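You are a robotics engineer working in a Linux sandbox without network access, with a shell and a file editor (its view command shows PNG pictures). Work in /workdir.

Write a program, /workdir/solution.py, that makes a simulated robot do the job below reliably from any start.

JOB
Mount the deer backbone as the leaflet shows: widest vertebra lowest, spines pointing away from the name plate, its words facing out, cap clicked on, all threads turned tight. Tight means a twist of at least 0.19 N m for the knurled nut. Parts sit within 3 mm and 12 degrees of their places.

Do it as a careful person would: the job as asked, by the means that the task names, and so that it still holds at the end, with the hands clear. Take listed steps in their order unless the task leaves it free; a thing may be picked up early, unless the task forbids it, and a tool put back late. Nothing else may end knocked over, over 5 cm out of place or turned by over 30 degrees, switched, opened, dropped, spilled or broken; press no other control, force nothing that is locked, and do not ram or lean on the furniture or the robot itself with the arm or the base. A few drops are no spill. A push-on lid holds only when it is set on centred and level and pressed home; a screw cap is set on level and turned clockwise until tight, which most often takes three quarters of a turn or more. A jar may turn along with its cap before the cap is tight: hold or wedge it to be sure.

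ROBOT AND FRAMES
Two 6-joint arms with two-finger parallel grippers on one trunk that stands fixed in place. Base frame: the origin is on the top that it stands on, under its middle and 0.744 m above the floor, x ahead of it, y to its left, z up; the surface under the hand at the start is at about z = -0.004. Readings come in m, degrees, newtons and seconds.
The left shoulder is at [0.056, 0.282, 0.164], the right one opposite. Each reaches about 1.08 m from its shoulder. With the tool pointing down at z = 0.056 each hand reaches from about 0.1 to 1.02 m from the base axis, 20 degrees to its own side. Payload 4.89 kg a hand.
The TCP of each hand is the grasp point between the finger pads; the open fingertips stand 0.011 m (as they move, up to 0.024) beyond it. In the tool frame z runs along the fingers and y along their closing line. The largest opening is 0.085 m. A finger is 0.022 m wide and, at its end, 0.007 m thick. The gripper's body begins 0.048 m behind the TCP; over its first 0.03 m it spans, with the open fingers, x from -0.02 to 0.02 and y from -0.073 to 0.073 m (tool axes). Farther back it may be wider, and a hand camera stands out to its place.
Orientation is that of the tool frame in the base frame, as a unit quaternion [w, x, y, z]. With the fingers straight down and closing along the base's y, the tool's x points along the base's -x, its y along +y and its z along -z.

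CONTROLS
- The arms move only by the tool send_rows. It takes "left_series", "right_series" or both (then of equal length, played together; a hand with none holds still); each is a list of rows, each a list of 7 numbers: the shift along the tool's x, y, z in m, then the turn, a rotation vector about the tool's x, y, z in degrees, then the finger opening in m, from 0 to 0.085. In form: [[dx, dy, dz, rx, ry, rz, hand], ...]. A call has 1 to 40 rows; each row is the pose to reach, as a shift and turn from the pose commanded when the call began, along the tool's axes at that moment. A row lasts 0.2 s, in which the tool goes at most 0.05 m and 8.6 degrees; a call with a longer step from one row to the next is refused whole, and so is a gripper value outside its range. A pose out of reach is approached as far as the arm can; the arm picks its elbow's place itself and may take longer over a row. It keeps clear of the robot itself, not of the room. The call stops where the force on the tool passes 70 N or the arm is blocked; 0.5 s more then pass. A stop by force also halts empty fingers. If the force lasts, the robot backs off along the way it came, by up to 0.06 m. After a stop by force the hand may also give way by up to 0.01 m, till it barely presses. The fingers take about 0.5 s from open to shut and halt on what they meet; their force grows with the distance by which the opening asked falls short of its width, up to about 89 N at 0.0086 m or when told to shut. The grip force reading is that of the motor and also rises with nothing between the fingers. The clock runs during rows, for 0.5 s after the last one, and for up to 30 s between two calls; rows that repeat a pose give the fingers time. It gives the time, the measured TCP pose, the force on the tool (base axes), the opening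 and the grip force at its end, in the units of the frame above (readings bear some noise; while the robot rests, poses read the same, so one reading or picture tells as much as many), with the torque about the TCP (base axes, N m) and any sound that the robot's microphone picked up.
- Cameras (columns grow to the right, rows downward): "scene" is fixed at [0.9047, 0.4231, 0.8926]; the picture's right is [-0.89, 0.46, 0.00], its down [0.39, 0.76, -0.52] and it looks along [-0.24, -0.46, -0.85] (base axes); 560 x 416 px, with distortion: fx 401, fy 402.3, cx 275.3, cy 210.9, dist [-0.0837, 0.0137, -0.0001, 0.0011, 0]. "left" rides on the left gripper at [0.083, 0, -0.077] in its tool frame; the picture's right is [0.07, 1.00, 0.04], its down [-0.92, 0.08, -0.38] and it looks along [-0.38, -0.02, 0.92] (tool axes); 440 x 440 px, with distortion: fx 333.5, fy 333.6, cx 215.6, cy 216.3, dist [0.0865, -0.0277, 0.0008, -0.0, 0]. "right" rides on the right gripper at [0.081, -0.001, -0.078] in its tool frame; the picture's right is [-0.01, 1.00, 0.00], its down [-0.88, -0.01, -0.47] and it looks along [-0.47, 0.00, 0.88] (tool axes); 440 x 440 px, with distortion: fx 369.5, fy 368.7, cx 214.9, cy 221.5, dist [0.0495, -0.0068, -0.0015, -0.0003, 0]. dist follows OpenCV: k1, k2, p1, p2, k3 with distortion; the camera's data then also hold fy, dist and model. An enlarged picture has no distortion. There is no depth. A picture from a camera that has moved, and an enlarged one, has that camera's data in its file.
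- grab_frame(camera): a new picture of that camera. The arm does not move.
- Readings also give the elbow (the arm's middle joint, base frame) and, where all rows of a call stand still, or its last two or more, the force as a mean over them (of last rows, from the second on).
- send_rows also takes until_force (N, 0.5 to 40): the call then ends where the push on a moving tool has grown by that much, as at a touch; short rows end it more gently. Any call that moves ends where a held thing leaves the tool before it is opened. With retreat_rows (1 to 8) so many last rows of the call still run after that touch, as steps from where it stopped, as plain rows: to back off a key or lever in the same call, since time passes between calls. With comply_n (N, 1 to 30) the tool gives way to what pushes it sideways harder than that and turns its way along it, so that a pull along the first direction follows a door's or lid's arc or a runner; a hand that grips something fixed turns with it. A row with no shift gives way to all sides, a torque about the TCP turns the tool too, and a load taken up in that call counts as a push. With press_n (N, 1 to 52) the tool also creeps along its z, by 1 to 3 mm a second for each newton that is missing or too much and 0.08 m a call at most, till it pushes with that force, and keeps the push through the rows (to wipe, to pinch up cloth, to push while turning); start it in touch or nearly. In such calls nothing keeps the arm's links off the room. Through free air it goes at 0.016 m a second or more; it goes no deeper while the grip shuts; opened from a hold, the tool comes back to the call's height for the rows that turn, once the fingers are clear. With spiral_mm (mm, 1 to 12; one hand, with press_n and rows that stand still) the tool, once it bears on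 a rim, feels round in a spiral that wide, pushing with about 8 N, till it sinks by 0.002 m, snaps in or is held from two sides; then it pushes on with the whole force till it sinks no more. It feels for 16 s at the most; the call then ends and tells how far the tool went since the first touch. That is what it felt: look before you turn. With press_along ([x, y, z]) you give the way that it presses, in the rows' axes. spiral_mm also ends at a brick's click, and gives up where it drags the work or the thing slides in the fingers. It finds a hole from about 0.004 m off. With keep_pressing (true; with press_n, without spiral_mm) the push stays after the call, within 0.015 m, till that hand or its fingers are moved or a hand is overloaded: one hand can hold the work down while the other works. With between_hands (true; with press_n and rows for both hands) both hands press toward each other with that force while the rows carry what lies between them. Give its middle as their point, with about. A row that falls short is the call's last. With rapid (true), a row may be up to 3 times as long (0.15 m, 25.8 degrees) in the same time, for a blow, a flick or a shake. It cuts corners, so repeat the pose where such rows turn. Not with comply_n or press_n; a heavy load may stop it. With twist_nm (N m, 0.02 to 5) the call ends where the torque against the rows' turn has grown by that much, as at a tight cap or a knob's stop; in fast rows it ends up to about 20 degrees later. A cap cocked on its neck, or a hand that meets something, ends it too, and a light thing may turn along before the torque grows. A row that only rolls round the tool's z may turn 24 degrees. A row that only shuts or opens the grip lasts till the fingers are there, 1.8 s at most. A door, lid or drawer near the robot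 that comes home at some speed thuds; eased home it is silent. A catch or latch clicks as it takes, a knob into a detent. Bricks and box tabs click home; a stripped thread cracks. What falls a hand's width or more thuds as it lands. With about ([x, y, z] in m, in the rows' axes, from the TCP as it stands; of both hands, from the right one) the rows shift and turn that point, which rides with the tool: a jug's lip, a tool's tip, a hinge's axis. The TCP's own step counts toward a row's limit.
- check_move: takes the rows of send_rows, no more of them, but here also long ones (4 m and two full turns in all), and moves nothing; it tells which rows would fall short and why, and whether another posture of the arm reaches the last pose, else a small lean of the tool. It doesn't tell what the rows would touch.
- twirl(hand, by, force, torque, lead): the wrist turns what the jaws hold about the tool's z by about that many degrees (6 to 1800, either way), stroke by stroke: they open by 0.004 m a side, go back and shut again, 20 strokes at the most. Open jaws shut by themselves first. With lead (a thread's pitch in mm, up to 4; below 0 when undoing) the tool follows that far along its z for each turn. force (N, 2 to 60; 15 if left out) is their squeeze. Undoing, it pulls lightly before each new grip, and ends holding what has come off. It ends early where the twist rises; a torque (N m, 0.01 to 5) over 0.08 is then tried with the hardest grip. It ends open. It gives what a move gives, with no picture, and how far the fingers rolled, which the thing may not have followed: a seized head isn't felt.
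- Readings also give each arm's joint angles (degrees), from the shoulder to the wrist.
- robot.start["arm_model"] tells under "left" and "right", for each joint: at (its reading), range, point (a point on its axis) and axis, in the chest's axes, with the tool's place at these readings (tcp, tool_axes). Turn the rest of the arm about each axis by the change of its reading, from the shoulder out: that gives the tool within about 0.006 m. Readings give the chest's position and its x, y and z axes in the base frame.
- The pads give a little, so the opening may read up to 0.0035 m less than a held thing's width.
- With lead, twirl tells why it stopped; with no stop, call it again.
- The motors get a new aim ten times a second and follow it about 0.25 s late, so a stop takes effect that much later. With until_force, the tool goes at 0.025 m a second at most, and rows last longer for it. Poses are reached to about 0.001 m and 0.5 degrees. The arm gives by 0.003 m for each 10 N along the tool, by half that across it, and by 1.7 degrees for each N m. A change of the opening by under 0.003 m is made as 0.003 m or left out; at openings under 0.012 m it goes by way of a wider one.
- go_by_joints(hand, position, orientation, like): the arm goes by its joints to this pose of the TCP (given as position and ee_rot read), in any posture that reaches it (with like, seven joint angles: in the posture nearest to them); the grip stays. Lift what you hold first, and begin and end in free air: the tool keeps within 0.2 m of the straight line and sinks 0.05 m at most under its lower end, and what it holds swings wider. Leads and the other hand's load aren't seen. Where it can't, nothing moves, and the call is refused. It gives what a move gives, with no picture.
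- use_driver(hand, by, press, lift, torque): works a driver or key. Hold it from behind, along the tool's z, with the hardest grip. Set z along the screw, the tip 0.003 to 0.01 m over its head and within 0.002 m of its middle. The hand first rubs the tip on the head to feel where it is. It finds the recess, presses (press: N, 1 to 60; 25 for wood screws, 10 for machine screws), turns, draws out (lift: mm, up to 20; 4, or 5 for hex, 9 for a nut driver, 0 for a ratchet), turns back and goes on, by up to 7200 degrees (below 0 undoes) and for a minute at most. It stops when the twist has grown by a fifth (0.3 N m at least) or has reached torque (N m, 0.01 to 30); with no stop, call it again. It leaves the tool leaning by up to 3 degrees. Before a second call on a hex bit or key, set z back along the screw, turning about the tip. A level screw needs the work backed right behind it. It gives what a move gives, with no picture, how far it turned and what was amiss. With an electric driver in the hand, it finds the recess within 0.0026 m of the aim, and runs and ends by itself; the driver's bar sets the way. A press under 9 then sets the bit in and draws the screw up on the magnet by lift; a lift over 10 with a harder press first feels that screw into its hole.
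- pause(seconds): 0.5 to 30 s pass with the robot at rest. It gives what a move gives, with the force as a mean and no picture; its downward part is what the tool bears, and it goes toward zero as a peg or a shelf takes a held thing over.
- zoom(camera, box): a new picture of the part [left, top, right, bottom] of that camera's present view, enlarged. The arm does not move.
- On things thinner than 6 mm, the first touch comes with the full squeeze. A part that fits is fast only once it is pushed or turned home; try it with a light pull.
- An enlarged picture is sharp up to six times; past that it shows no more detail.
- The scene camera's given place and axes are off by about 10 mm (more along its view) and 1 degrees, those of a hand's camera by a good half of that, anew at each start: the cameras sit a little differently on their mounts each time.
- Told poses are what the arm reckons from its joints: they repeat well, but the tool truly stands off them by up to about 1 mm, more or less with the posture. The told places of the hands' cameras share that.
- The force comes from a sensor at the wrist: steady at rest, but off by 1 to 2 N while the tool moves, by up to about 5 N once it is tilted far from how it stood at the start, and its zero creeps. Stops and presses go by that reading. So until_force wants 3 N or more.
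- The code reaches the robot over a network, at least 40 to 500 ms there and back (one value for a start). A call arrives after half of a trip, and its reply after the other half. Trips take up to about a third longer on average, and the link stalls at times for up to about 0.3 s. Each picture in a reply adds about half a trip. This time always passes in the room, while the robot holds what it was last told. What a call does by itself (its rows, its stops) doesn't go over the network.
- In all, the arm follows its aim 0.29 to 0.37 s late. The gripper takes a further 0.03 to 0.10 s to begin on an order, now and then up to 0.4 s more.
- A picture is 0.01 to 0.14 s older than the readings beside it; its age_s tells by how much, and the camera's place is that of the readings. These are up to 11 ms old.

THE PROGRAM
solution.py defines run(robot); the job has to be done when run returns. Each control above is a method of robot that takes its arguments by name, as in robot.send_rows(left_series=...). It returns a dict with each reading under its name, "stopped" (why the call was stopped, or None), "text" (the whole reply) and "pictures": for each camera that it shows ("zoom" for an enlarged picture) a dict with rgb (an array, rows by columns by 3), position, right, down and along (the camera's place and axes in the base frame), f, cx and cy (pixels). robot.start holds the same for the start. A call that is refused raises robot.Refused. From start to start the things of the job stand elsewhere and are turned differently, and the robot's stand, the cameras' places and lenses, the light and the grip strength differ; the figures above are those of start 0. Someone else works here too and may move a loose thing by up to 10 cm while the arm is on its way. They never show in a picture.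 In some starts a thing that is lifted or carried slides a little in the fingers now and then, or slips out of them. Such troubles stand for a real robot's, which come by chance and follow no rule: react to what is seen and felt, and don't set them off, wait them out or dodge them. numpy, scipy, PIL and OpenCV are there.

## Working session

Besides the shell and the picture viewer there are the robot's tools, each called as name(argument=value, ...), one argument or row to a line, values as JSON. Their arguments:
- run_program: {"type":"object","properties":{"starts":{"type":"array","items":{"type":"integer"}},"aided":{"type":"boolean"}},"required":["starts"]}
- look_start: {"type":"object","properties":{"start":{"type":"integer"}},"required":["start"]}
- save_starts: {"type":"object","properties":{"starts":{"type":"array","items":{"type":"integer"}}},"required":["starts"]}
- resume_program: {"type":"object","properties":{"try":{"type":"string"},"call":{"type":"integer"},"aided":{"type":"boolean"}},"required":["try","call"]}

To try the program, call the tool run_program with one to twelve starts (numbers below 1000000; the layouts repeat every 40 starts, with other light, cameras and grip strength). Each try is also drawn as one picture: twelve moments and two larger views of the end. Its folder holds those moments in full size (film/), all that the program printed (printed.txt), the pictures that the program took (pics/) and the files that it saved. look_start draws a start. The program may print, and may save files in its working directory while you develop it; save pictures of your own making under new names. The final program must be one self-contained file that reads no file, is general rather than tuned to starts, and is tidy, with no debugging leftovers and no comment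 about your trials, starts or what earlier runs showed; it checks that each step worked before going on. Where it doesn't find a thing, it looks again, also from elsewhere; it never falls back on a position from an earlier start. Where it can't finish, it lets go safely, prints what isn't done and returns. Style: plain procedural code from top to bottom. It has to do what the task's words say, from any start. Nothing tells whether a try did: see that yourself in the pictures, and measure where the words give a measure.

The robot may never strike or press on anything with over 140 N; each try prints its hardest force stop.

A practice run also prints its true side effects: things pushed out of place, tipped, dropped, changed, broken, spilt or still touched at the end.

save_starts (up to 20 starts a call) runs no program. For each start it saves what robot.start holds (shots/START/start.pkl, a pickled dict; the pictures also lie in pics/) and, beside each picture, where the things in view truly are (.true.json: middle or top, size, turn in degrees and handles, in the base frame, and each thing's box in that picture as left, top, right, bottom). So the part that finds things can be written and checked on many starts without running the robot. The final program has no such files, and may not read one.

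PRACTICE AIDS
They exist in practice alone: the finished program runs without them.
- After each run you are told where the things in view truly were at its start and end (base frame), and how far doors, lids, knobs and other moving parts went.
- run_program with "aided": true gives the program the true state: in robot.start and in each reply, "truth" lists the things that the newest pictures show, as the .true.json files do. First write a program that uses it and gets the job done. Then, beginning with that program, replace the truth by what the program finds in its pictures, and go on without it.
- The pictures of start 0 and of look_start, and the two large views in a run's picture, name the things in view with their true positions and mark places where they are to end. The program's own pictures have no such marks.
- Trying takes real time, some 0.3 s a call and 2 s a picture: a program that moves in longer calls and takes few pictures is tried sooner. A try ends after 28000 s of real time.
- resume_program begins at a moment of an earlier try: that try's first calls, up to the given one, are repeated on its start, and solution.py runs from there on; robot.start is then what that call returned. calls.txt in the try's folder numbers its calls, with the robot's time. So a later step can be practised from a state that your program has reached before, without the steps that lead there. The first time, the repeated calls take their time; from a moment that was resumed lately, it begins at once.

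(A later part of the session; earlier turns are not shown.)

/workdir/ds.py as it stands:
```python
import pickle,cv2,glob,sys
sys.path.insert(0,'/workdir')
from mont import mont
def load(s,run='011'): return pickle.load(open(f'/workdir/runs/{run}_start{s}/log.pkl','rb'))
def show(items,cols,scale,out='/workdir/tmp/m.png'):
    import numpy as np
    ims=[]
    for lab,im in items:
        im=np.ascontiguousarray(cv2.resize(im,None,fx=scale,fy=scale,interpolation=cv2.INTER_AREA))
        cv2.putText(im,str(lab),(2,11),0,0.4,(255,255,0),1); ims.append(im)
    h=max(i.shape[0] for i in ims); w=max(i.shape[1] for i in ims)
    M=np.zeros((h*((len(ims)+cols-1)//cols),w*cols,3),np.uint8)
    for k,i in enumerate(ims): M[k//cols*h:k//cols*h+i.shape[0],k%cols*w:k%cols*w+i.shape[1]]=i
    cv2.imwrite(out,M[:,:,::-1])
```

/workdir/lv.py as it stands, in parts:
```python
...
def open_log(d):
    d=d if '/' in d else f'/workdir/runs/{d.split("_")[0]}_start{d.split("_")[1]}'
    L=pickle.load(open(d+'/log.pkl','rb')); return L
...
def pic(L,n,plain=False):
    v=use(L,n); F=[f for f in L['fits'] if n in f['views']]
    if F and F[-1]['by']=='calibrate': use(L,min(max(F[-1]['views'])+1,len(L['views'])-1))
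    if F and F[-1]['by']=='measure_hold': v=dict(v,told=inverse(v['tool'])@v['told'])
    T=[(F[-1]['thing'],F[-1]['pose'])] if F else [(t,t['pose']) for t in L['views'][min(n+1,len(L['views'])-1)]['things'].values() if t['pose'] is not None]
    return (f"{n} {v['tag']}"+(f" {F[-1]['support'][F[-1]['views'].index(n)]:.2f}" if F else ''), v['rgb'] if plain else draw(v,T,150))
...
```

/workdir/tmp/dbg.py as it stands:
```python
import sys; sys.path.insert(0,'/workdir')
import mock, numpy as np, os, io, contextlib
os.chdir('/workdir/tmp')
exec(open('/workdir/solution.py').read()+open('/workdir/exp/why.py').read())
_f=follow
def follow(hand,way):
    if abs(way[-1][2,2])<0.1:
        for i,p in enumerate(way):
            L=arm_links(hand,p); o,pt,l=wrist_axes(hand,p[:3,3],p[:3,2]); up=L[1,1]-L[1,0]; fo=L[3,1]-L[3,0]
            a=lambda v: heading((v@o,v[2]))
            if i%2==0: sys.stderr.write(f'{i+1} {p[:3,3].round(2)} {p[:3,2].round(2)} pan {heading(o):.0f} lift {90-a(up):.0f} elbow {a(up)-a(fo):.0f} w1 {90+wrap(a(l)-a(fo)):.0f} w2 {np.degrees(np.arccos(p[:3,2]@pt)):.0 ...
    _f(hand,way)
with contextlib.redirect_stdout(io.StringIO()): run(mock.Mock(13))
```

```bash
cd /workdir && export OMP_NUM_THREADS=1; sed -n 847,1060p runs/016_start3/log.txt | cut -c1-170 | grep -v "= recognise \[\]\|recognise \[bone" | head -90; python lv.py 016_3 153 224-229
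```

```text
  630.5 c424 try_mounting nut
  630.5 c424   search nut
  633.1 c425     . l 7  <499.6 142.2 379.5 y140.1 l157.8> g85.0/85.1 G 0.1 F [-0.5, -0.6, 0.0] Q -0.01
  633.1 c426     scan view154 [0.4682, 0.1752, -0.0039] [nut]
  633.1 c427         = recognise [[0.7668 holder3 <608.2 104.0 -4.6 y-90.7 l0.0>]] cpu 1.1
  633.1 c432       = scan None cpu 5.0
  641.1 c433     . l 4  <534.6 239.1 380.0 y140.1 l157.9> g85.0/85.1 G 0.0 F [-0.4, -0.9, 0.5] Q -0.02
  641.1 c434     scan view161 [0.5028, 0.271, -0.0039] [nut]
  641.1 c435         = recognise [[0.7664 holder3 <607.7 101.8 -5.0 y-90.7 l0.0>] [0.6696 plate3 <592.6 112.0 -4.1 y-102.7 l0.0>]] cpu 1.1
  641.1 c440       = scan None cpu 5.0
  649.7 c441     . l 7  <540.5 -29.2 378.5 y160.2 l158.1> g85.0/85.1 G 0.0 F [-0.7, -1.1, 0.3] Q -0.03
  649.7 c442     scan view168 [0.4993, -0.0089, -0.0039] [nut]
  649.7 c443         = recognise [[0.7800 holder3 <607.5 107.8 -4.7 y89.3 l0.0>]] cpu 0.9
  649.7 c448       = scan None cpu 4.7
  659.2 c449     . r 13  <355.5 -563.8 383.5 y67.4 l179.8> g72.4/73.3 G 0.1 F [-0.3, 0.2, 0.2] Q -0.01
  662.4 c450     . l 12  <521.7 -251.7 379.6 y-119.9 l158.1> g85.0/85.1 G 0.1 F [-1.1, -0.1, 0.7] Q 0.12
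  662.4 c451     scan view175 [0.4957, -0.2889, -0.0039] [nut]
  662.4 c457       = scan None cpu 4.4
  671.0 c458     . l 10  <397.8 111.0 308.1 y-139.9 l177.1> g85.0/85.1 G 0.2 F [-0.7, 0.0, 0.2] Q 0.02
  671.0 c459     scan view182 [0.4682, 0.1752, -0.0039] [nut]
  671.0 c460         = recognise [[0.7086 holder3 <610.5 105.1 -4.1 y89.3 l0.0>]] cpu 1.0
  671.0 c465       = scan None cpu 4.9
  678.8 c466     . l 4  <432.4 206.5 308.1 y-140.0 l177.0> g85.0/85.1 G 0.0 F [-1.3, -0.1, 0.1] Q 0.02
  678.8 c467     scan view189 [0.5028, 0.271, -0.0039] [nut]
  678.8 c468         = recognise [[0.7490 holder3 <609.4 103.2 -3.6 y-90.9 l0.0>]] cpu 1.0
  678.8 c473       = scan None cpu 4.7
  687.2 c474     . l 7  <403.9 -13.2 308.3 y179.8 l177.0> g85.0/85.1 G 0.0 F [-0.6, 0.3, 0.6] Q 0.04
  687.2 c475     scan view196 [0.4993, -0.0089, -0.0039] [nut]
  687.2 c477         = recognise [[0.6227 holder3 <610.4 107.8 -3.8 y-90.7 l0.0>]] cpu 1.0
  687.2 c481       = scan None cpu 4.8
  695.5 c482     . l 7  <419.4 -230.9 307.7 y139.9 l177.0> g85.0/85.1 G 0.1 F [-1.0, 0.6, 0.5] Q 0.06
  695.5 c483     scan view203 [0.4957, -0.2889, -0.0039] [nut]
  695.5 c489       = scan None cpu 4.5
  705.1 c490     . l 14  <447.3 269.2 308.0 y100.2 l176.8> g85.0/85.1 G 0.1 F [-0.5, 0.0, 0.3] Q 0.04
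  705.1 c491     scan view210 [0.4682, 0.1752, -0.0039] [nut]
  705.1 c497       = scan None cpu 4.6
  712.7 c498     . l 4  <481.5 364.8 307.6 y100.2 l176.9> g85.0/85.1 G 0.0 F [-0.6, -0.3, 0.9] Q 0.05
  712.7 c499     scan view217 [0.5028, 0.271, -0.0039] [nut]
  712.7 c505         = recognise [[0.7206 nut3 <657.2 406.4 -13.9 y-87.0 l0.0>]] cpu 0.8
  712.7 c505       = scan None cpu 4.6
  712.7 c505     = search [view154 view161 view168 view175 ..] cpu 49.1
  712.7 c505   make_plan nut
  712.7 c505     = make_plan {cost=1.0273 hand=left grasp={pose=<-2.8 2.8 26.7 y-45.0 l180.0> width=0.0280 gap=0.0410 cost=1.0000 final=True} spin=220} cpu 0.3
  712.7 c505   look_closely left nut -131.9721
  723.7 c506     . l 19  <691.0 436.6 126.2 y-132.3 l158.2> g85.0/85.1 G 0.1 F [-1.4, -0.6, 0.7] Q 0.13
  723.7 c508     refit_board [view225] 0.0040
  723.7 c508       fit board [225] <499.3 -8.9 -3.9 y89.3 l0.0> -> <494.6 -8.9 -3.9 y89.5 l0.0> [0.17]
  723.7 c508       = refit_board <499.3 -8.9 -3.9 y89.3 l0.0> cpu 0.0
  723.7 c508     recognise [nut] view224 [218.782, 217.5532] 0.0250
  723.7 c508       = recognise [[0.6784 nut3 <652.3 406.0 -9.0 y-119.0 l0.0>]] cpu 0.1
  723.7 c508     = look_closely view224 cpu 0.4
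  723.7 c508   make_plan nut
  723.7 c508     = make_plan {cost=0.8022 hand=left grasp={pose=<0.0 0.0 28.7 y-45.0 l180.0> width=0.0280 gap=0.0410 cost=0.8000 final=True} spin=220} cpu 0.3
  723.7 c508   pick_up left nut {pose=<0.0 0.0 28.7 y-45.0 l180.0> width=0.0280 gap=0.0410 cost=0.8000 final=True} view224
  727.0 c509     . l 7  <651.8 405.8 79.9 y-163.7 l179.9> g41.0/40.8 G 0.1 F [-0.7, 0.0, 0.5] Q 0.05
  727.0 c510     fit nut [224, 226] <652.3 406.0 -9.0 y-119.0 l0.0> -> <652.8 406.2 -7.4 y-117.5 l0.2> [0.64 0.64]
  727.0 c510     fit nut [224, 226] <652.8 406.2 -7.4 y-117.5 l0.0> -> <652.8 406.2 -7.3 y-117.3 l0.0> [0.64 0.64]
  728.5 c511     . l 3  <652.9 406.0 56.3 y-162.5 l179.8> g41.0/40.8 G 0.0 F [-0.6, 0.6, 0.7] Q 0.05
  730.9 c512     . l 8 {'until_force': 4} <652.9 405.7 26.8 y-162.6 l179.7> g41.0/40.8 G 0.1 F [-1.0, 0.0, 0.6] Q 0.07
  732.4 c513     . l 4 {'until_force': 4} <653.1 406.1 25.0 y-162.5 l179.7> g41.0/40.8 G 0.2 F [-1.0, 0.3, 0.8] Q 0.05  stopped in row 4 (left hand): the force on the too
  732.4 c513     TROUBLE the fingers met something on their way to the nut
  733.3 c514   . l 1  <653.0 406.0 25.0 y-162.5 l179.8> g41.0/40.8 G 0.0 F [-1.0, 0.2, 0.7] Q 0.05
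  734.6 c515   . l 3  <652.5 405.8 85.1 y-162.5 l179.8> g41.0/40.8 G 0.0 F [-1.3, 0.1, 0.5] Q 0.03
  734.6 c515   TROUBLE the fingers met something on their way to the nut
  734.6 c515 try_mounting nut
  734.6 c515   make_plan nut
  734.6 c515     = make_plan {cost=0.8113 hand=left grasp={pose=<0.0 0.0 28.7 y-75.0 l180.0> width=0.0280 gap=0.0410 cost=0.8000 final=True} spin=260} cpu 0.3
  734.6 c515   look_closely left nut 167.6506
  737.2 c516     . l 6  <696.1 391.7 132.8 y168.0 l157.9> g85.0/85.1 G 0.2 F [-1.1, -0.9, 0.2] Q 0.0
  737.2 c518     refit_board [view228] 0.0040
  737.2 c518       fit board [228] <499.3 -8.9 -3.9 y89.3 l0.0> -> <493.3 -25.4 -3.9 y89.3 l0.0> [0.89]
  737.2 c518       = refit_board <493.3 -25.4 -3.9 y89.3 l0.0> cpu 0.0
  737.2 c518     recognise [nut] view227 [221.5897, 217.7653] 0.0250
  737.2 c518       = recognise [[0.6767 nut3 <652.6 406.3 -9.2 y-118.3 l0.0>]] cpu 0.1
  737.2 c518     = look_closely view227 cpu 0.5
  737.2 c518   make_plan nut
  737.2 c518     = make_plan {cost=0.0238 hand=left grasp={pose=<0.0 0.0 26.7 y-15.0 l180.0> width=0.0280 gap=0.0410 cost=0.0000 final=True} spin=200} cpu 0.2
  737.2 c518   pick_up left nut {pose=<0.0 0.0 26.7 y-15.0 l180.0> width=0.0280 gap=0.0410 cost=0.0000 final=True} view227
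  741.0 c519     . l 10  <652.7 406.5 77.5 y-133.3 l179.7> g41.0/40.8 G 0.1 F [-0.8, 0.1, 0.8] Q 0.05
  741.0 c520     fit nut [227, 229] <652.6 406.3 -9.2 y-118.3 l0.0> -> <653.0 406.4 -7.7 y-116.3 l0.3> [0.63 0.69]
  741.0 c520     fit nut [227, 229] <653.0 406.4 -7.7 y-116.3 l0.0> -> <653.0 406.4 -7.7 y-115.6 l0.0> [0.64 0.66]
  742.6 c521     . l 3  <653.1 406.3 53.6 y-130.6 l179.9> g41.0/40.8 G 0.1 F [-1.0, 0.0, 0.5] Q 0.04
  744.9 c522     . l 8 {'until_force': 4} <653.3 406.3 24.5 y-130.6 l179.9> g41.0/40.8 G 0.1 F [-0.7, 0.2, 0.5] Q 0.03
  746.4 c523     . l 4 {'until_force': 4} <653.1 406.3 19.1 y-130.6 l179.9> g41.0/40.8 G 0.1 F [-0.5, 0.2, 0.8] Q 0.04
  746.4 c523     measure_hold left nut <0.0 0.2 26.8 y-15.0 l179.9>
  746.4 c524       fit nut [230] <0.0 0.2 26.8 y-15.0 l179.9> -> <0.0 0.2 24.9 y-13.9 l179.6> [0.69]
  746.4 c524       fit nut [230] <0.0 0.2 24.9 y-13.9 l179.6> -> <0.2 0.2 24.7 y-11.1 l179.4> [0.7]
  746.4 c524       fit nut [230] <0.2 0.2 24.7 y-15.0 l179.9> -> <-0.0 0.2 24.9 y-16.8 l179.9> [0.7]
  746.4 c524       = measure_hold <-0.0 0.2 24.9 y-16.8 l179.9> cpu 0.1
  747.8 c525     . l 1  <653.2 406.3 19.3 y-130.6 l179.9> g23.0/27.2 G 19.8 F [-0.3, -0.2, 0.4] Q 0.06
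```

View /workdir/tmp/m.png

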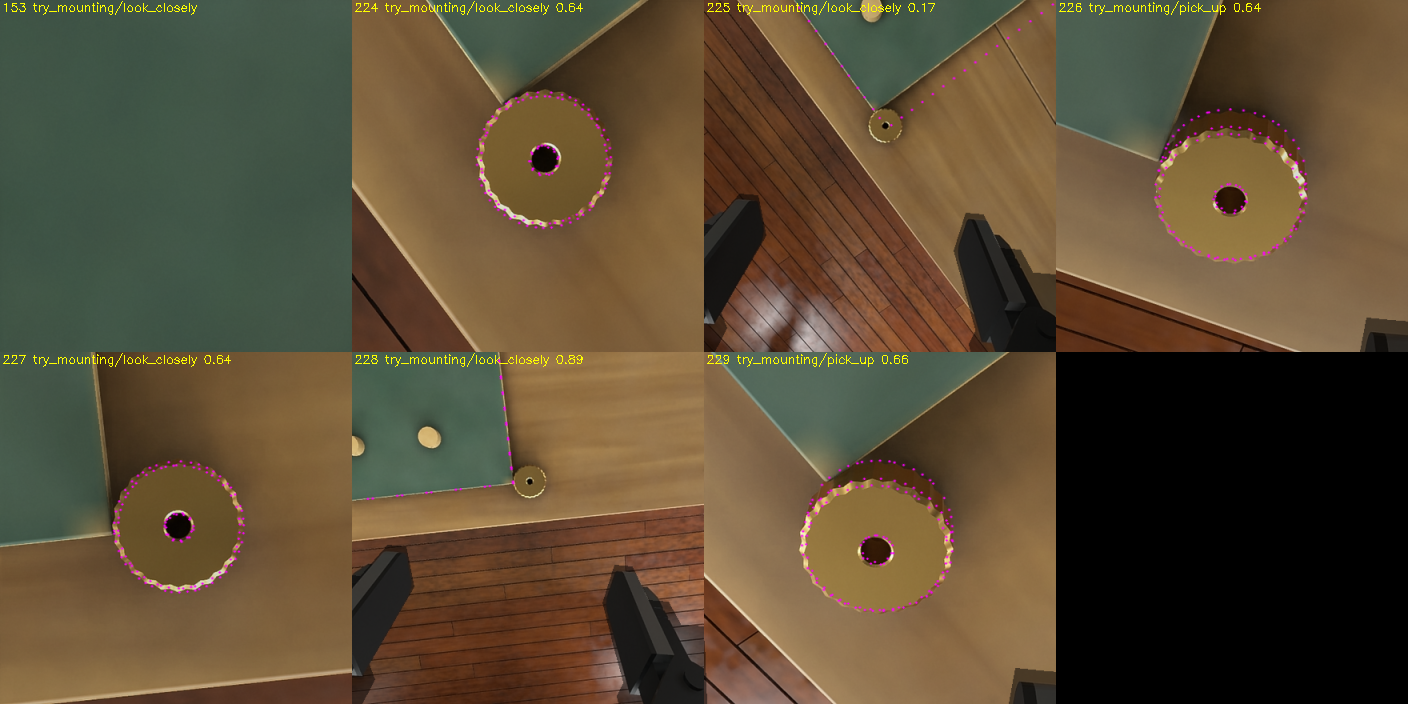

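```bash
cd /workdir && for s in 3 13; do echo == $s; awk '/try_mounting/{exit} {print}' runs/016_start$s/log.txt | grep "= recognise\|board\|scan view" | cut -c1-190; done; echo; awk '/TROUBLE/{exit} {print}' runs/016_start7/log.txt | tail -22 | cut -c1-200
```

```text
== 3
    7.6 c4       find_board [view0 view1]
    7.6 c4         fit board [0, 1] <501.6 -20.7 5.0 y89.1 l0.0> -> <493.9 -9.7 5.0 y88.9 l0.0> [0.74 0.68]
    7.6 c4         fit board [0, 1] <493.9 -9.7 5.0 y88.9 l0.0> -> <502.0 -8.4 5.0 y89.0 l0.0> [0.8  0.84]
    7.6 c4         fit board [0, 1] <502.0 -8.4 5.0 y89.0 l0.0> -> <502.1 -8.4 5.0 y89.0 l0.0> [0.8  0.84]
    7.6 c4         = find_board <502.1 -8.4 5.0 y89.0 l0.0> cpu 0.2
   12.9 c7       scan view2 [0.5021, -0.0084, 0.005] [stand]
   12.9 c8           = recognise [[0.7208 stand3 <527.8 -21.0 8.9 y-35.8 l0.0>]] cpu 0.2
   36.6 c27    refit_board [view0 view1 view2] 0.0200
   36.6 c27      fit board [0, 1, 2] <502.1 -8.4 -3.9 y89.0 l0.0> -> <496.4 -12.6 -3.9 y89.1 l0.0> [0.7  0.59 0.84]
   36.6 c27      = refit_board <496.4 -12.6 -3.9 y89.1 l0.0> cpu 0.1
   40.8 c29      scan view17 [0.5009, 0.2674, -0.0039] [vertebra 1 cork disc 1 vertebra 2 cork disc 2 ..]
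   40.8 c30          = recognise [[0.6744 bone5 <469.0 178.0 -6.3 y20.2 l0.0>] [0.5300 bone4 <468.9 177.9 -7.8 y20.2 l0.0>] [0.5316 nut3 <468.1 173.7 -4.5 y179.6 l12.5>]] cpu 2.8
   40.8 c31          = recognise [[0.7567 disc3 <543.3 266.9 3.3 y0.1 l4.4>]] cpu 1.0
   40.8 c32          = recognise [[0.7365 disc3 <539.9 198.6 5.5 y-0.4 l7.2>]] cpu 1.3
   40.8 c33          = recognise [[0.7784 disc3 <612.9 263.9 2.5 y-0.2 l0.0>]] cpu 1.0
   40.8 c34          = recognise [[0.7466 disc3 <615.3 335.7 -3.8 y-31.6 l15.9>]] cpu 1.0
   40.8 c35          = recognise [[0.7290 disc3 <610.9 198.3 3.9 y1.4 l0.0>]] cpu 1.0
   40.8 c36          = recognise [[0.7024 plate3 <592.8 109.3 -5.9 y-102.7 l0.0>] [0.6417 holder3 <608.0 101.4 -5.1 y89.3 l0.0>]] cpu 1.1
   40.8 c37          = recognise [[0.7599 holder3 <608.0 101.4 -5.1 y89.4 l0.0>]] cpu 1.0
   40.8 c38          = recognise [[0.6986 cap3 <460.7 293.0 -6.4 y-152.1 l85.2>]] cpu 1.0
   40.8 c39          = recognise [] cpu 1.0
   40.8 c40          = recognise [] cpu 1.0
   40.8 c41          = recognise [] cpu 1.0
   40.8 c42          = recognise [] cpu 1.0
   40.8 c43          = recognise [] cpu 1.0
   62.4 c45      scan view32 [0.4964, -0.0126, -0.0039] [vertebra 1 cork disc 1 vertebra 2 cork disc 2 ..]
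   62.4 c46          = recognise [[0.6650 bone2 <512.6 -218.1 -3.7 y-11.9 l0.0>] [0.5284 nut3 <514.1 -229.9 -3.9 y-176.0 l25.4>]] cpu 2.3
   62.4 c47          = recognise [[0.7004 bone1 <605.6 -215.2 -4.1 y129.6 l0.0>] [0.5430 bone2 <605.2 -214.6 -1.7 y129.3 l0.0>] [0.5088 bone0 <606.3 -216.2 -7.5 y130.2 l0.0>]] cpu 2.6
   62.4 c48          = recognise [[0.8410 holder3 <608.2 106.9 -4.9 y-90.8 l0.0>]] cpu 1.0
   62.4 c49          = recognise [[0.9429 cap3 <620.4 -218.6 2.9 y-74.1 l69.7>] [0.8787 nut3 <610.9 -224.9 -10.0 y-0.0 l0.0>] [0.7125 disc3 <610.9 -221.5 5.3 y-148.5 l20.5>]] cpu 1.6
   62.4 c50          = recognise [] cpu 1.2
   62.4 c51          = recognise [] cpu 1.2
   62.4 c52          = recognise [] cpu 0.9
   62.4 c53          = recognise [] cpu 1.2
   81.1 c56      scan view41 [0.4919, -0.2925, -0.0039] [vertebra 1 cork disc 1 vertebra 2 cork disc 2 ..]
   81.1 c57          = recognise [[0.6866 bone4 <364.3 -375.6 -6.2 y33.5 l0.0>] [0.5591 bone5 <364.5 -375.5 -4.6 y33.3 l0.0>] [0.5136 bone3 <364.3 -375.5 -6.6 y33.4 l0.0>] [0.5042 nut3 <358.
   81.1 c58          = recognise [[0.6898 bone0 <506.2 -310.7 -3.5 y99.4 l0.0>] [0.6141 bone1 <506.0 -310.7 -2.4 y99.5 l0.0>] [0.5263 bone2 <506.1 -310.7 -2.0 y99.4 l0.0>] [0.5056 bone5 <506
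   81.1 c59          = recognise [[0.7287 bone3 <588.5 -333.3 -5.6 y-106.2 l0.0>] [0.7177 bone3 <588.5 -333.3 -5.5 y-106.2 l0.0>] [0.5823 bone4 <588.4 -333.3 -4.2 y-106.2 l0.0>] [0.5527 bone
   81.1 c59    refit_board [view0 view2 view17 view32 ..] 0.0100
   81.1 c59      fit board [0, 2, 17, 32, 41] <496.4 -12.6 -3.9 y89.1 l0.0> -> <496.7 -10.7 -3.9 y89.2 l0.0> [0.7  0.75 0.31 0.9  0.69]
   81.1 c59      = refit_board <496.7 -10.7 -3.9 y89.2 l0.0> cpu 0.2
== 13
    8.0 c4       find_board [view0 view1]
    8.0 c4         fit board [0, 1] <515.8 -84.0 5.0 y93.4 l0.0> -> <507.0 -97.5 5.0 y93.5 l0.0> [0.75 0.38]
    8.0 c4         fit board [0, 1] <507.0 -97.5 5.0 y93.5 l0.0> -> <515.3 -86.5 5.0 y93.3 l0.0> [0.81 0.54]
    8.0 c4         fit board [0, 1] <515.3 -86.5 5.0 y93.3 l0.0> -> <515.5 -86.4 5.0 y93.3 l0.0> [0.81 0.54]
    8.0 c4         = find_board <515.5 -86.4 5.0 y93.3 l0.0> cpu 0.2
   14.7 c7       scan view2 [0.5155, -0.0864, 0.005] [stand]
   14.7 c8           = recognise [[0.5880 stand3 <428.5 81.2 8.6 y-52.2 l0.0>]] cpu 0.2
   43.8 c27    refit_board [view0 view1 view2] 0.0200
   43.8 c27      fit board [0, 1, 2] <515.5 -86.4 2.4 y93.3 l0.0> -> <508.4 -92.4 2.4 y93.5 l0.0> [0.58 0.49 0.52]
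   43.8 c27      = refit_board <508.4 -92.4 2.4 y93.5 l0.0> cpu 0.1
   47.8 c29      scan view17 [0.4913, 0.1871, 0.0024] [vertebra 1 cork disc 1 vertebra 2 cork disc 2 ..]
   47.8 c30          = recognise [[0.7261 disc3 <604.2 199.5 6.8 y-147.8 l13.7>]] cpu 1.1
   47.8 c31          = recognise [[0.7316 disc3 <534.4 191.0 11.6 y-89.4 l7.9>]] cpu 1.1
   47.8 c32          = recognise [[0.7068 disc3 <538.7 129.2 11.6 y0.2 l8.0>]] cpu 1.1
   47.8 c33          = recognise [[0.7125 disc3 <602.8 131.5 5.5 y-120.4 l15.3>]] cpu 1.1
   47.8 c34          = recognise [[0.7008 disc3 <598.2 263.1 11.4 y-2.1 l0.0>]] cpu 1.1
   47.8 c35          = recognise [[0.7843 holder3 <609.6 36.9 1.9 y-86.6 l0.0>] [0.7706 plate3 <624.7 43.2 4.7 y-87.6 l0.0>]] cpu 1.0
   47.8 c36          = recognise [[0.6055 bone1 <661.9 -39.7 3.5 y97.3 l0.0>]] cpu 2.4
   47.8 c37          = recognise [[0.7991 holder3 <609.7 36.8 1.8 y-86.6 l0.0>]] cpu 1.4
   47.8 c38          = recognise [[0.8586 cap3 <528.2 341.6 -1.6 y-15.5 l90.3>]] cpu 0.9
   47.8 c39          = recognise [] cpu 1.0
   47.8 c40          = recognise [] cpu 0.9
   47.8 c41          = recognise [] cpu 1.0
   47.8 c42          = recognise [] cpu 0.9
   47.8 c43          = recognise [] cpu 1.0
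   72.1 c45      scan view32 [0.5084, -0.0924, 0.0024] [vertebra 1 cork disc 1 vertebra 2 cork disc 2 ..]
   72.1 c46          = recognise [[0.5934 bone5 <653.6 -245.8 2.5 y61.5 l0.0>]] cpu 2.3
   72.1 c47          = recognise [[0.6759 bone2 <459.6 -184.9 2.4 y-53.5 l0.0>] [0.5242 bone3 <459.8 -184.7 4.0 y-53.6 l0.0>] [0.5117 bone4 <459.8 -184.6 5.7 y-53.4 l0.0>] [0.5109 bone3 <459
   72.1 c48          = recognise [[0.6290 bone4 <392.6 -266.2 1.8 y88.3 l0.0>] [0.5181 bone5 <392.8 -265.6 4.0 y88.3 l0.0>]] cpu 2.2
   72.1 c49          = recognise [[0.8082 holder3 <608.9 37.3 2.1 y93.4 l0.0>]] cpu 1.4
   72.1 c50          = recognise [[0.8105 plate3 <624.5 42.9 2.8 y-87.9 l0.0>] [0.8037 holder3 <608.9 37.3 2.0 y93.3 l0.0>]] cpu 2.2
   72.1 c51          = recognise [[0.6197 nut3 <617.9 -136.5 1.7 y-118.9 l16.2>]] cpu 1.7
   72.1 c52          = recognise [] cpu 0.9
   72.1 c53          = recognise [] cpu 0.9
   72.1 c54          = recognise [] cpu 1.2
   95.5 c56      scan view42 [0.5255, -0.3719, 0.0024] [vertebra 1 cork disc 1 vertebra 2 cork disc 2 ..]
   95.5 c57          = recognise [] cpu 2.3
   95.5 c58          = recognise [[0.5841 bone0 <509.3 -427.7 1.7 y126.5 l0.0>]] cpu 1.7
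   95.5 c59          = recognise [] cpu 0.9
   95.5 c60          = recognise [[0.5957 nut3 <613.9 -135.1 4.1 y-7.7 l0.0>]] cpu 1.4
   95.5 c61          = recognise [] cpu 1.0
   95.5 c62          = recognise [] cpu 1.1
   95.5 c63          = recognise [] cpu 1.3
  111.7 c65      scan view50 [0.4913, 0.1871, 0.0024] [vertebra 1 cork disc 1 vertebra 2 cork disc 2 ..]
  111.7 c66          = recognise [[0.6878 holder3 <609.9 36.5 0.9 y93.4 l0.0>] [0.6212 plate3 <625.0 42.7 2.3 y-87.0 l0.0>]] cpu 1.1
  111.7 c67          = recognise [[0.7429 holder3 <609.5 36.7 1.9 y-86.6 l0.0>]] cpu 1.2
  111.7 c68          = recognise [] cpu 0.8
  111.7 c69          = recognise [] cpu 0.7
  111.7 c70          = recognise [] cpu 0.8
  111.7 c71          = recognise [[0.6602 cap3 <529.3 341.4 -4.1 y-15.5 l82.3>]] cpu 0.8
  122.3 c73      scan view57 [0.5084, -0.0924, 0.0024] [vertebra 1 cork disc 1 vertebra 2 cork disc 2 ..]
  122.3 c74          = recognise [[0.8440 holder3 <609.2 37.5 2.2 y-86.6 l0.0>]] cpu 1.3
  122.3 c75          = recognise [[0.6727 nut3 <615.1 -135.7 2.1 y4.2 l0.0>]] cpu 1.4
  122.3 c76          = recognise [[0.8538 holder3 <609.3 37.5 1.8 y93.3 l0.0>]] cpu 1.1
  122.3 c77          = recognise [] cpu 1.1
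  122.3 c78          = recognise [] cpu 1.3
  122.3 c79          = recognise [] cpu 1.3
  137.0 c82      scan view64 [0.5255, -0.3719, 0.0024] [vertebra 1 cork disc 1 vertebra 2 cork disc 2 ..]
  137.0 c83          = recognise [] cpu 2.2
  137.0 c84          = recognise [] cpu 1.8
  137.0 c85          = recognise [] cpu 1.1
  137.0 c86          = recognise [] cpu 1.2
  137.0 c87          = recognise [] cpu 0.8
  137.0 c88          = recognise [] cpu 0.9
  152.0 c90      scan view71 [0.4913, 0.1871, 0.0024] [vertebra 1 cork disc 1 vertebra 2 cork disc 2 ..]
  152.0 c91          = recognise [[0.7198 holder3 <609.5 36.7 1.8 y93.4 l0.0>]] cpu 1.4
  152.0 c92          = recognise [[0.7178 holder3 <609.5 36.7 1.8 y93.4 l0.0>] [0.5120 plate3 <625.6 41.2 2.0 y-87.6 l0.0>]] cpu 1.3
  152.0 c93          = recognise [] cpu 0.9
  152.0 c94          = recognise [] cpu 0.9
  152.0 c95          = recognise [] cpu 0.9
  152.0 c96          = recognise [[0.7850 cap3 <528.2 340.6 -1.4 y-14.8 l90.3>]] cpu 0.9
  163.6 c98      scan view78 [0.5084, -0.0924, 0.0024] [vertebra 1 cork disc 1 vertebra 2 cork disc 2 ..]
  163.6 c99          = recognise [[0.8183 holder3 <608.7 37.4 1.9 y93.4 l0.0>] [0.7853 plate3 <622.5 42.8 7.4 y-87.7 l0.0>]] cpu 1.2
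  163.6 c100         = recognise [[0.8357 holder3 <608.7 37.4 2.0 y93.4 l0.0>]] cpu 1.1
  163.6 c101         = recognise [[0.6907 nut3 <614.7 -136.0 1.8 y-116.6 l0.0>]] cpu 1.5
  163.6 c102         = recognise [] cpu 1.0
  163.6 c103         = recognise [] cpu 0.9
  163.6 c104         = recognise [] cpu 1.2
  175.7 c106     scan view85 [0.5255, -0.3719, 0.0024] [vertebra 1 cork disc 1 vertebra 2 cork disc 2 ..]
  175.7 c107         = recognise [[0.5147 bone3 <692.4 -436.6 -3.4 y50.1 l10.7>] [0.5074 bone3 <692.4 -436.6 -3.3 y50.0 l10.5>]] cpu 1.8
  175.7 c107   refit_board [view0 view2 view17 view32 ..] 0.0100
  175.7 c107     fit board [0, 2, 17, 32, 42, 50, 57, 64, 71, 78, 85] <508.4 -92.4 2.4 y93.5 l0.0> -> <507.6 -92.6 2.4 y93.3 l0.0> [0.54 0.46 0.57 0.49 0.27 0.33 0.26 0.21 0.55 0.25 0.22]
  175.7 c107     = refit_board <507.6 -92.6 2.4 y93.3 l0.0> cpu 0.3

   23.0 c18          = recognise [] cpu 0.2
   23.0 c19        recognise [stand] view13 [164.8673, 218.815] 0.0350
   23.0 c19          = recognise [] cpu 0.2
   23.0 c20        recognise [stand] view14 [218.9088, 61.0918] 0.0350
   23.0 c20          = recognise [] cpu 0.2
   23.0 c21        recognise [stand] view15 [150.1433, 217.0606] 0.0350
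   23.0 c21          = recognise [] cpu 0.2
   23.0 c21        = scan None cpu 3.7
   30.5 c22      . l 7  <522.5 -186.9 385.1 y-139.9 l157.9> g85.0/85.2 G 0.0 F [2.7, -0.6, 0.7] Q -0.12
   30.5 c23      scan view16 [0.4924, -0.217, 0.005] [stand]
   30.5 c24        recognise [stand] view17 [224.7035, 216.9326] 0.0350
   30.5 c24          = recognise [] cpu 0.2
   30.5 c25        recognise [stand] view18 [223.1513, 217.6856] 0.0350
   30.5 c25          = recognise [[0.5068 stand3 <387.4 -161.3 0.9 y79.2 l0.0>]] cpu 0.3
   30.5 c25        = scan None cpu 2.9
   30.5 c25      = search [view2 view9 view16] cpu 12.0
   30.5 c25    calibrate left
   48.5 c26      . r 4  <360.1 -286.2 383.6 y-81.2 l179.7> g85.0/85.2 G 0.0 F [-0.3, 0.2, 0.0] Q 0.01
   52.6 c27      . l 16  <273.8 -115.1 319.1 y160.0 l171.9> g85.0/85.2 G 0.1 F [-1.0, 0.3, -0.1] Q 0.0
   52.6 c28      fit stand [19] <387.4 -161.3 0.9 y79.2 l0.0> -> <392.7 -166.4 2.7 y79.4 l0.0> [0.52]
   52.6 c28      fit stand [19] <392.7 -166.4 2.7 y79.4 l0.0> -> <394.4 -167.0 3.2 y79.4 l0.0> [0.55]
   52.6 c28      fit stand [19] <394.4 -167.0 3.2 y79.4 l0.0> -> <394.5 -167.0 3.2 y79.4 l0.0> [0.55]
```

```bash
cd /workdir && cat sim.py; cat dev.py
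```

```text
"""Offline stand-in: renders the nominal shapes, with crude grasping. Catches logic errors only."""
import sys,glob,time,pickle,os,types
import numpy as np, cv2
import mock
from scipy.spatial import ConvexHull
def load_src(extra=()):
    m=types.ModuleType('sol')
    for f in sorted(glob.glob('/workdir/src/*.py'))+list(extra): exec(compile(open(f).read(),f,'exec'),m.__dict__)
    return m
W=load_src()
shift,turn,upright,carry,inverse,EX,EY,EZ,MM=W.shift,W.turn,W.upright,W.carry,W.inverse,W.EX,W.EY,W.EZ,W.MM
KIND={'slate':'stand','loin ':'bone','cork ':'disc','name ':'plate','knurl':'nut','acorn':'cap'}
COL=dict(stand=(70,72,85),bone=(215,205,175),disc=(160,110,70),nut=(170,140,50),cap=(35,35,38),plate=(150,110,40),holder=(120,80,50),pedestal=(90,70,50),leaflet=(250,250,245),board=(60,95,80))
HULLS={}
def hulls(t):
    key=(t['kind'],t['rank'] if t['kind']=='bone' else None)
    if key not in HULLS:
        s,m=W.KINDS[t['kind']][0](*([t['rank']] if t['kind']=='bone' else []))
        HULLS[key]=([ConvexHull(x*MM) for x in s],m)
    return HULLS[key]
class Sim(mock.Mock):
    def __init__(self,s,seed=0,events=()):
        super().__init__(s); self.rng=rng=np.random.default_rng(s+100*seed); T=self.truth; self.events=list(events)
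        st=[t for t in T if 'slate' in t['name']][0]; W.state.update(scale=st['size'][2]/0.2513,board_z=st['foot_top_z'][0]); z=W.state['board_z']
        self.w=w=[]
        for t in T:
            k=KIND.get(t['name'][:5])
            if not k: continue
            th=dict(kind=k,name=k,rank=int(round((126.3-1000*t['size'][0]/W.state['scale'])/14.6)),on=False); c=np.array(t['centre'])
            if k=='stand': th['pose']=upright([c[0],c[1],z],t['yaw'])
            elif k=='cap': th['pose']=upright(c,t['yaw'])@turn(EX,-90)@shift(*-W.middle(th))
            else: th['pose']=upright(c,t['yaw'])@shift(*-W.middle(th))
            w.append(th)
            if k=='disc': w.append(dict(kind='pedestal',pose=th['pose'].copy()))
            if k=='plate': w.append(dict(kind='holder',pose=upright([c[0],c[1],z],t['yaw'])))
        b=[t for t in T if 'board' in t['name']]; l=[t for t in T if 'leaflet' in t['name']]
        if l: L=upright([*l[0]['centre'][:2],z-0.009],l[0]['yaw'])@shift(y=-0.0965)
        if b: B=upright([*b[0]['centre'][:2],z],b[0]['yaw'])
        if not b and not l:
            P=np.array([t['pose'][:2,3] for t in w],np.float32); (x,y),(a,c),yaw=cv2.minAreaRect(P); yaw=(yaw if a>c else yaw+90)%180; B=upright([x,y,z],yaw)
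        if not l: L=B@shift(-0.02,0.205,-0.009)
        elif not b: B=L@shift(0.03,-0.2,0.009)
        if s==0: L=upright([0.224,-0.165,z-0.009],105)@shift(y=-0.0965)
        if os.path.exists(f'/workdir/tmp/bl{s}.pkl'):
            B,L=pickle.load(open(f'/workdir/tmp/bl{s}.pkl','rb')); B[2,3]=z; L[2,3]=z-0.009
        w+=[dict(kind='board',pose=B),dict(kind='leaflet',pose=L)]
        self.by={t['kind']:t for t in w}; self.home=L.copy()
        self.err={h:shift(*rng.normal(0,0.004,3))@turn(rng.normal(0,0.45,3),1) for h in self.T}
        self.held={h:None for h in self.T}; self.stack=30.5*MM*W.state['scale']; self.turned=0; self.clicked=False; self.heard=None; self.F={h:0 for h in self.T}; self.Q={h:0 for h in self.T}
        self.log=[]
    def reply(self,stopped=None):
        r=super().reply(); r['stopped']=stopped
        for h in self.T: r[h+'_wrist_force']=[0,0,self.F[h]]; r[h+'_ft_torque']=[0,0,self.Q[h]]
        if self.heard: r['heard']=self.heard; self.heard=None
        return r
    def send_rows(self,left_series=None,right_series=None,**kw):
        h='left' if left_series else 'right'; rows=left_series or right_series; g0=self.gap[h]; T0=self.T[h].copy(); stopped=None; k=W.state['scale']
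        super().send_rows(left_series,right_series); g=self.gap[h]; T=self.T[h]; stand=self.by['stand']['pose']
        if 'until_force' in kw: self.t+=max(0,np.linalg.norm(T[:3,3]-T0[:3,3])/0.025-0.2*len(rows))
        self.log.append((h,[T0@shift(*r[:3])@turn(r[3:6],1) for r in rows],g,self.held[h] and self.held[h][0]))
        if self.held[h] is None and g<g0-0.002:
            for t in self.w:
                if t['kind'] in ('stand','board','holder','pedestal'): continue
                p=carry(inverse(T)@t['pose'],np.vstack([W.shape_of(t)['cloud'],W.shape_of(t)['corners']])*W.scale_of(t)); m=(abs(p[:,0])<(0.02 if t['kind']=='leaflet' else 0.011))&(p[:,2]<W.fingertip(g))&(p[:,2]>-0.015)&(abs(p[:,1])<g0/2)
                if m.any() and np.ptp(p[m,1])+0.001>g:
                    t['pose']=T@shift(y=-(p[m,1].max()+p[m,1].min())/2)@inverse(T)@t['pose'] if not t.get('on') else t['pose']
                    self.held[h]=(t,inverse(T)@t['pose'],np.ptp(p[m,1])); break
        self.F[h]=0; self.Q[h]=0
        if self.held[h]:
            t,rel,wd=self.held[h]
            if t.get('on') and t['kind']=='nut':
                if g<wd:
                    d=rows[-1][5]; room=2900-self.turned
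                    if 'twist_nm' in kw and d>room+12: self.T[h]=T0@turn(EZ,room+12); d=room+12; stopped='twist'
                    self.turned+=d; self.Q[h]=0.008*max(0,self.turned-2900); t['pose']=stand@shift(z=self.stack+0.006*max(0,1-self.turned/2900))
                    self.F[h]=max(0,(t['pose'][2,3]-(T@rel)[2,3])*8000) if self.turned>=2900 else 0
            elif not t.get('on'): t['pose']=T@rel
            if g<wd+0.001:
                self.gap[h]=max(g,wd-0.002)
                if not t.get('on') and t['kind']!='leaflet':
                    low=W.cloud_of(t,t['pose'])[:,2].min()-W.state['board_z']; loc=inverse(stand)@t['pose']
                    if t['kind']=='plate' and np.hypot(loc[0,3],loc[1,3]-W.SLOT_Y*k)<0.002: low=loc[2,3]-W.SLOT_FLOOR*k
                    if t['kind']=='cap' and np.hypot(*loc[:2,3])<0.002: low=loc[2,3]-(W.ROD_TOP-0.007)*k
                    if 'until_force' in kw and low<0: self.T[h]=shift(z=-low)@T; t['pose']=self.T[h]@rel; stopped='touch'
                    for e in list(self.events):
                        if e[0]=='slip' and e[1]==t['kind'] and t['pose'][2,3]>0.1:
                            self.events.remove(e); self.release(t); self.held[h]=None; self.gap[h]=g; stopped='the thing left the tool'
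            else: self.held[h]=None; self.release(t)
        else:
            cap=self.by['cap']
            if cap['on'] and g<0.003 and np.linalg.norm(T[:2,3]-cap['pose'][:2,3])<0.01:
                pen=cap['pose'][2,3]+W.size(cap)[2]-(T[2,3]-W.fingertip(0))
                if 'until_force' in kw and pen>0.001: self.T[h]=shift(z=pen-0.001)@T; pen=0.001; stopped='touch'
                self.F[h]=max(0,pen*5000)
                if self.F[h]>30 and not self.clicked: self.clicked=True; self.heard='click'
            for e in list(self.events):
                t=self.by[e[1]]
                if e[0]=='move' and np.linalg.norm(T[:3,3]-t['pose'][:3,3])<0.1:
                    self.events.remove(e); t['pose']=shift(*e[2])@t['pose']
        return self.reply(stopped)
    def release(self,t):
        if t.get('on'): return
        stand=self.by['stand']['pose']; loc=inverse(stand)@t['pose']; k=W.state['scale']
        if t['kind']=='leaflet': t['pose']=upright([*t['pose'][:2,3],self.home[2,3]],W.heading(t['pose'][:3,0])); print('  SIM leaflet at',np.round(W.apart(t['pose'],self.home),3))
        elif t['kind']=='plate' and np.hypot(loc[0,3],loc[1,3]-W.SLOT_Y*k)<0.004 or np.hypot(*loc[:2,3])<0.004:
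            os.environ.get('OR') or print('  SIM mounted',t['kind'],t['rank'] if t['kind']=='bone' else '',(loc[:3,3]*1000).round(1),W.turn_vector(loc).round(1),'t',round(self.t)); t['on']=True
            if t['kind'] in ('bone','disc'): t['pose']=stand@shift(z=self.stack); self.stack+=W.size(t)[2]
            if t['kind']=='nut': t['pose']=stand@shift(z=self.stack+0.006)
        else:
            low=W.cloud_of(t,t['pose'])[:,2].min()-W.state['board_z']; t['pose']=shift(z=-low)@t['pose']; print('  SIM released',t['kind'],'from',round(low,4))
    def zoom(self,camera,box=None):
        self.pics+=1; self.t+=0.4; p=dict(self.start['pictures'][camera]); n=p['rgb'].shape[0]
        if box is None: box=[0,0,n,n]; key=camera
        else: key='zoom'
        if min(box)<0 or max(box)>n: raise self.Refused(f'box {box}')
        m=n/(box[2]-box[0]); C=self.T[camera]@self.mount[camera]
        p.update(right=C[:3,0],down=C[:3,1],along=C[:3,2],position=C[:3,3],f=p['f']*m,cx=(p['cx']+.5-box[0])*m-.5,cy=(p['cy']+.5-box[1])*m-.5)
        im=self.render(C@self.err[camera],2*p['f'],2*p['cx']+.5,2*p['cy']+.5,2*n)
        im=cv2.GaussianBlur(cv2.resize(im,(n,n),interpolation=cv2.INTER_AREA),(0,0),0.8)
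        p['rgb']=np.clip(im+self.rng.normal(0,2,im.shape),0,255).astype(np.uint8)
        return dict(pictures={key:p},stopped=None)
    def render(self,C,f,cx,cy,n):
        im=np.empty((n,n,3),np.float32); im[:]=(150,110,50); Z=np.full((n,n),9,np.float32); B=inverse(C); light=B[:3,:3]@W.unit(np.array([0.4,0.3,1]))
        u=((np.arange(n)-cx)/f).astype(np.float32); v=((np.arange(n)-cy)/f).astype(np.float32)
        def paint(polys,planes,cols):
            clipped=[]
            for P in polys:
                if P[:,2].min()<0.02:
                    Q=[]
                    for a,b in zip(P,np.roll(P,-1,0)):
                        if a[2]>=0.02: Q.append(a)
                        if (a[2]>=0.02)!=(b[2]>=0.02): Q.append(a+(b-a)*(0.02-a[2])/(b[2]-a[2]))
                    P=np.array(Q).reshape(-1,3)
                clipped.append(P[:,:2]/P[:,2:]*f+[cx,cy])
            if not clipped: return
            A=np.vstack(clipped)
            if not len(A): return
            x0,y0=np.clip(A.min(0),0,n).astype(int); x1,y1=np.clip(A.max(0)+2,0,n).astype(int)
            if x1<=x0 or y1<=y0: return
            I=np.zeros((y1-y0,x1-x0),np.int32)
            for i,P in enumerate(clipped):
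                if len(P): cv2.fillConvexPoly(I,np.round((P-[x0,y0])*16).astype(np.int32),i+1,cv2.LINE_8,4)
            r,c=np.nonzero(I); e=planes[I[r,c]-1]; i=I[r,c]-1; r+=y0; c+=x0
            z=-e[:,3]/np.minimum(e[:,0]*u[c]+e[:,1]*v[r]+e[:,2],-1e-6); ok=z<Z[r,c]
            Z[r[ok],c[ok]]=z[ok]; im[r[ok],c[ok]]=cols[i[ok]]
        for t in self.w:
            M=B@t['pose']; k=W.scale_of(t); H,marks=hulls(t); c=carry(M,W.middle(t)); R=np.linalg.norm(W.size(t))/2
            if c[2]>R and (np.abs(c[:2]/c[2]*f+[cx,cy]-n/2)>n/2+1.5*f*R/(c[2]-R)).any(): continue
            for j,h in enumerate(H):
                N=h.equations[:,:3]@M[:3,:3].T; d=h.equations[:,3]*k-N@M[:3,3]; fr=d>1e-5; P=carry(M,h.points*k)
                col=np.array((170,130,50) if t['kind']=='stand' and j else COL[t['kind']])
                paint(P[h.simplices[fr]],np.c_[N,d][fr],col*(0.5+0.5*np.clip(N[fr]@light,0,1))[:,None])
            for j,(loop,nor,dep) in enumerate(marks+([(np.array([[-a,-1.5,z0],[a,-1.5,z0],[a,-1.5,z1],[-a,-1.5,z1]]),-EY,0.01) for a,z0,z1 in ((11.4,21,26),(18,12.2,16.6))] if t['kind']=='plate' else [])):
                N=M[:3,:3]@nor; P=carry(M,loop*MM*k); d=-N@(P[0]+N*(dep*k+0.1+0.1*(dep>0))*MM)
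                col=np.array(COL[t['kind']])*(0.25 if dep else 1.4 if t['kind'] in ('plate','cap') else 0.65)
                if d>0: paint([P],np.array([[*N,d]]),col[None])
        return im
def oracle(S,m):
    m.render=lambda C,f,cx,cy,n: np.zeros((8,8,3),np.float32)
    S.develop=lambda v: dict(v,open=np.ones(v['rgb'].shape[:2],bool))
    parts=[t for t in m.w if t['kind'] not in ('board','leaflet','pedestal')]
    def fit(thing,guess,views,doubt,reach=0,others=(),calibrate=(),scale_doubt=0):
        if calibrate: S.state['scale']=W.state['scale']
        F=views[0]['tool'] if S.DBG['stack'][-1]=='measure_hold' else np.eye(4)
        t=min((t for t in m.w if t['kind']==thing['kind']),key=lambda t:np.linalg.norm(t['pose'][:3,3]-(F@guess)[:3,3]))
        p=inverse(F)@t['pose']
        if thing['kind'] in S.ROUND: p=W.frame(guess[:3,:3],p[:3,3])
        return (p,np.full(len(views),0.8)) if W.apart(p,guess)[0]<0.02 else (guess,np.full(len(views),0.1))
    S.fit=fit; S.matches=lambda th,g,*a:[(0.5,g[0])]
    S.find_board=S.refit_board=lambda *a: m.by['board']['pose'].copy(); S.find_leaflet=lambda *a: m.by['leaflet']['pose'].copy()
    S.spots=lambda v:[p for p in (S.project(v,W.centre(t)*[1,1,0]) for t in parts) if (p>20).all() and (p<420).all()]
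    S.recognise=lambda kinds,v,px,reach:[(0.8,dict(kind=t['kind'],rank=t.get('rank',0)),t['pose'].copy()) for t in parts if t['kind'] in kinds and not t.get('on') and np.linalg.norm((S.on_level(v,px,S.state['board_z'])-W.centre(t))[:2])<reach+0.01]
if __name__=='__main__':
    os.chdir('/workdir/tmp')
    ev=eval(os.environ.get('EV','()'))
    for s in map(int,sys.argv[1:]):
        S=load_src(['/workdir/exp/dbg.py']); m=Sim(s,events=ev); t=time.time(); del m.start['truth']
        if os.environ.get('OR'): oracle(S,m)
        os.makedirs(f'/workdir/tmp/s{s}',exist_ok=True); os.chdir(f'/workdir/tmp/s{s}')
        try: S.run(m)
        finally: print('START',s,'sim time',round(m.t),'calls',m.n,'pics',m.pics,'cpu',round(time.time()-t,1),'on',sum(bool(t.get('on')) for t in m.w),'leaflet',np.round(W.apart(m.by['leaflet']['pose'],m.home),3))
# exec'd by dev scripts: loads the sources and dataset helpers
import sys,glob,time,pickle; sys.path.insert(0,'/workdir')
from ds import load, show
import mock
for _f in sorted(glob.glob('/workdir/src/*.py')): exec(compile(open(_f).read(),_f,'exec'))
np.set_printoptions(precision=2,suppress=True,linewidth=170)
STARTS=(1,3,4,5,7,8,12,13,18)
KIND = {'slate': 'stand', 'loin ': 'bone', 'cork ': 'disc', 'name ': 'plate', 'knurl': 'nut', 'acorn': 'cap'}
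def kind_of(t): return KIND.get(t['name'][:5]) or ('leaflet' if 'leaflet' in t['name'] else 'board' if 'board' in t['name'] else None)
def thing_of(t):
    k=kind_of(t); th=dict(kind=k,name=k)
    if k=='bone': th['rank']=int(round((126.3-1000*t['size'][0]/state['scale'])/14.6))
    return th
def true_pose(t):
    th=thing_of(t); c=np.array(t['centre'])
    if th['kind']=='stand': return upright([c[0],c[1],t['foot_top_z'][0]],t['yaw'])
    if th['kind']=='board': return upright(c,t['yaw'])
    if th['kind']=='leaflet': return upright([c[0],c[1],t['foot_top_z'][0]],t['yaw'])@shift(y=-0.0965)
    if th['kind']=='cap' and t['tilt']>45: return upright(c,t['yaw'])@turn(EX,-90)@shift(*-middle(th))
    return upright(c,t['yaw'])@shift(*-middle(th))
def open_start(s,run='011',cal=True):
    wake_up(mock.Mock(s)); L=load(s,run)
    st=[t for t in L['truth'] if 'slate' in t['name']][0]; state['scale']=st['size'][2]/0.2513; state['board_z']=st['foot_top_z'][0]
    L['stand']=true_pose(st)
    if cal:
        c=pickle.load(open(f'/workdir/tmp/cal{s}.pkl','rb')); state['scale']=c['scale']; state['correction']=c['correction']; L['stand_fit']=c['pose']
    for v in L['views']: develop(v)
    return L
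def draw(v,things,count=400):
    im=v['rgb'].copy(); im[~v['open']]//=2
    for th,pose in things:
        for u in outline(th,pose,v,count)['pixels']: cv2.circle(im,tuple((u*16).round().astype(int)),14,(255,0,255),-1,cv2.LINE_AA,4)
    return im
def err(pose,true): return np.r_[1000*(pose[:3,3]-true[:3,3]),turn_vector(pose@inverse(true))]
def nearest_truth(v,kind):
    c=[t for t in v['truth'] if kind_of(t)==kind]
    return min(c,key=lambda t:np.linalg.norm(project(v,np.array(t['centre']))-220)+1000*np.linalg.norm(camera(v)[:3,3]-t['centre'])) if c else None
```

```bash
cd /workdir && export OMP_NUM_THREADS=1; python - <<'E'
exec(open('lv.py').read().split("if __name__")[0])
L=open_log('016_13'); out=[]
for n in (42,43,45,85,86): out.append(pic(L,n,True))
L=open_log('016_3')
for n in (36,): out.append(pic(L,n,True))
L=open_log('016_7')
for n in (2,3,9,16,17,18): out.append(pic(L,n,True))
show(out,4,0.8)
E
```

```text
(no output)
```

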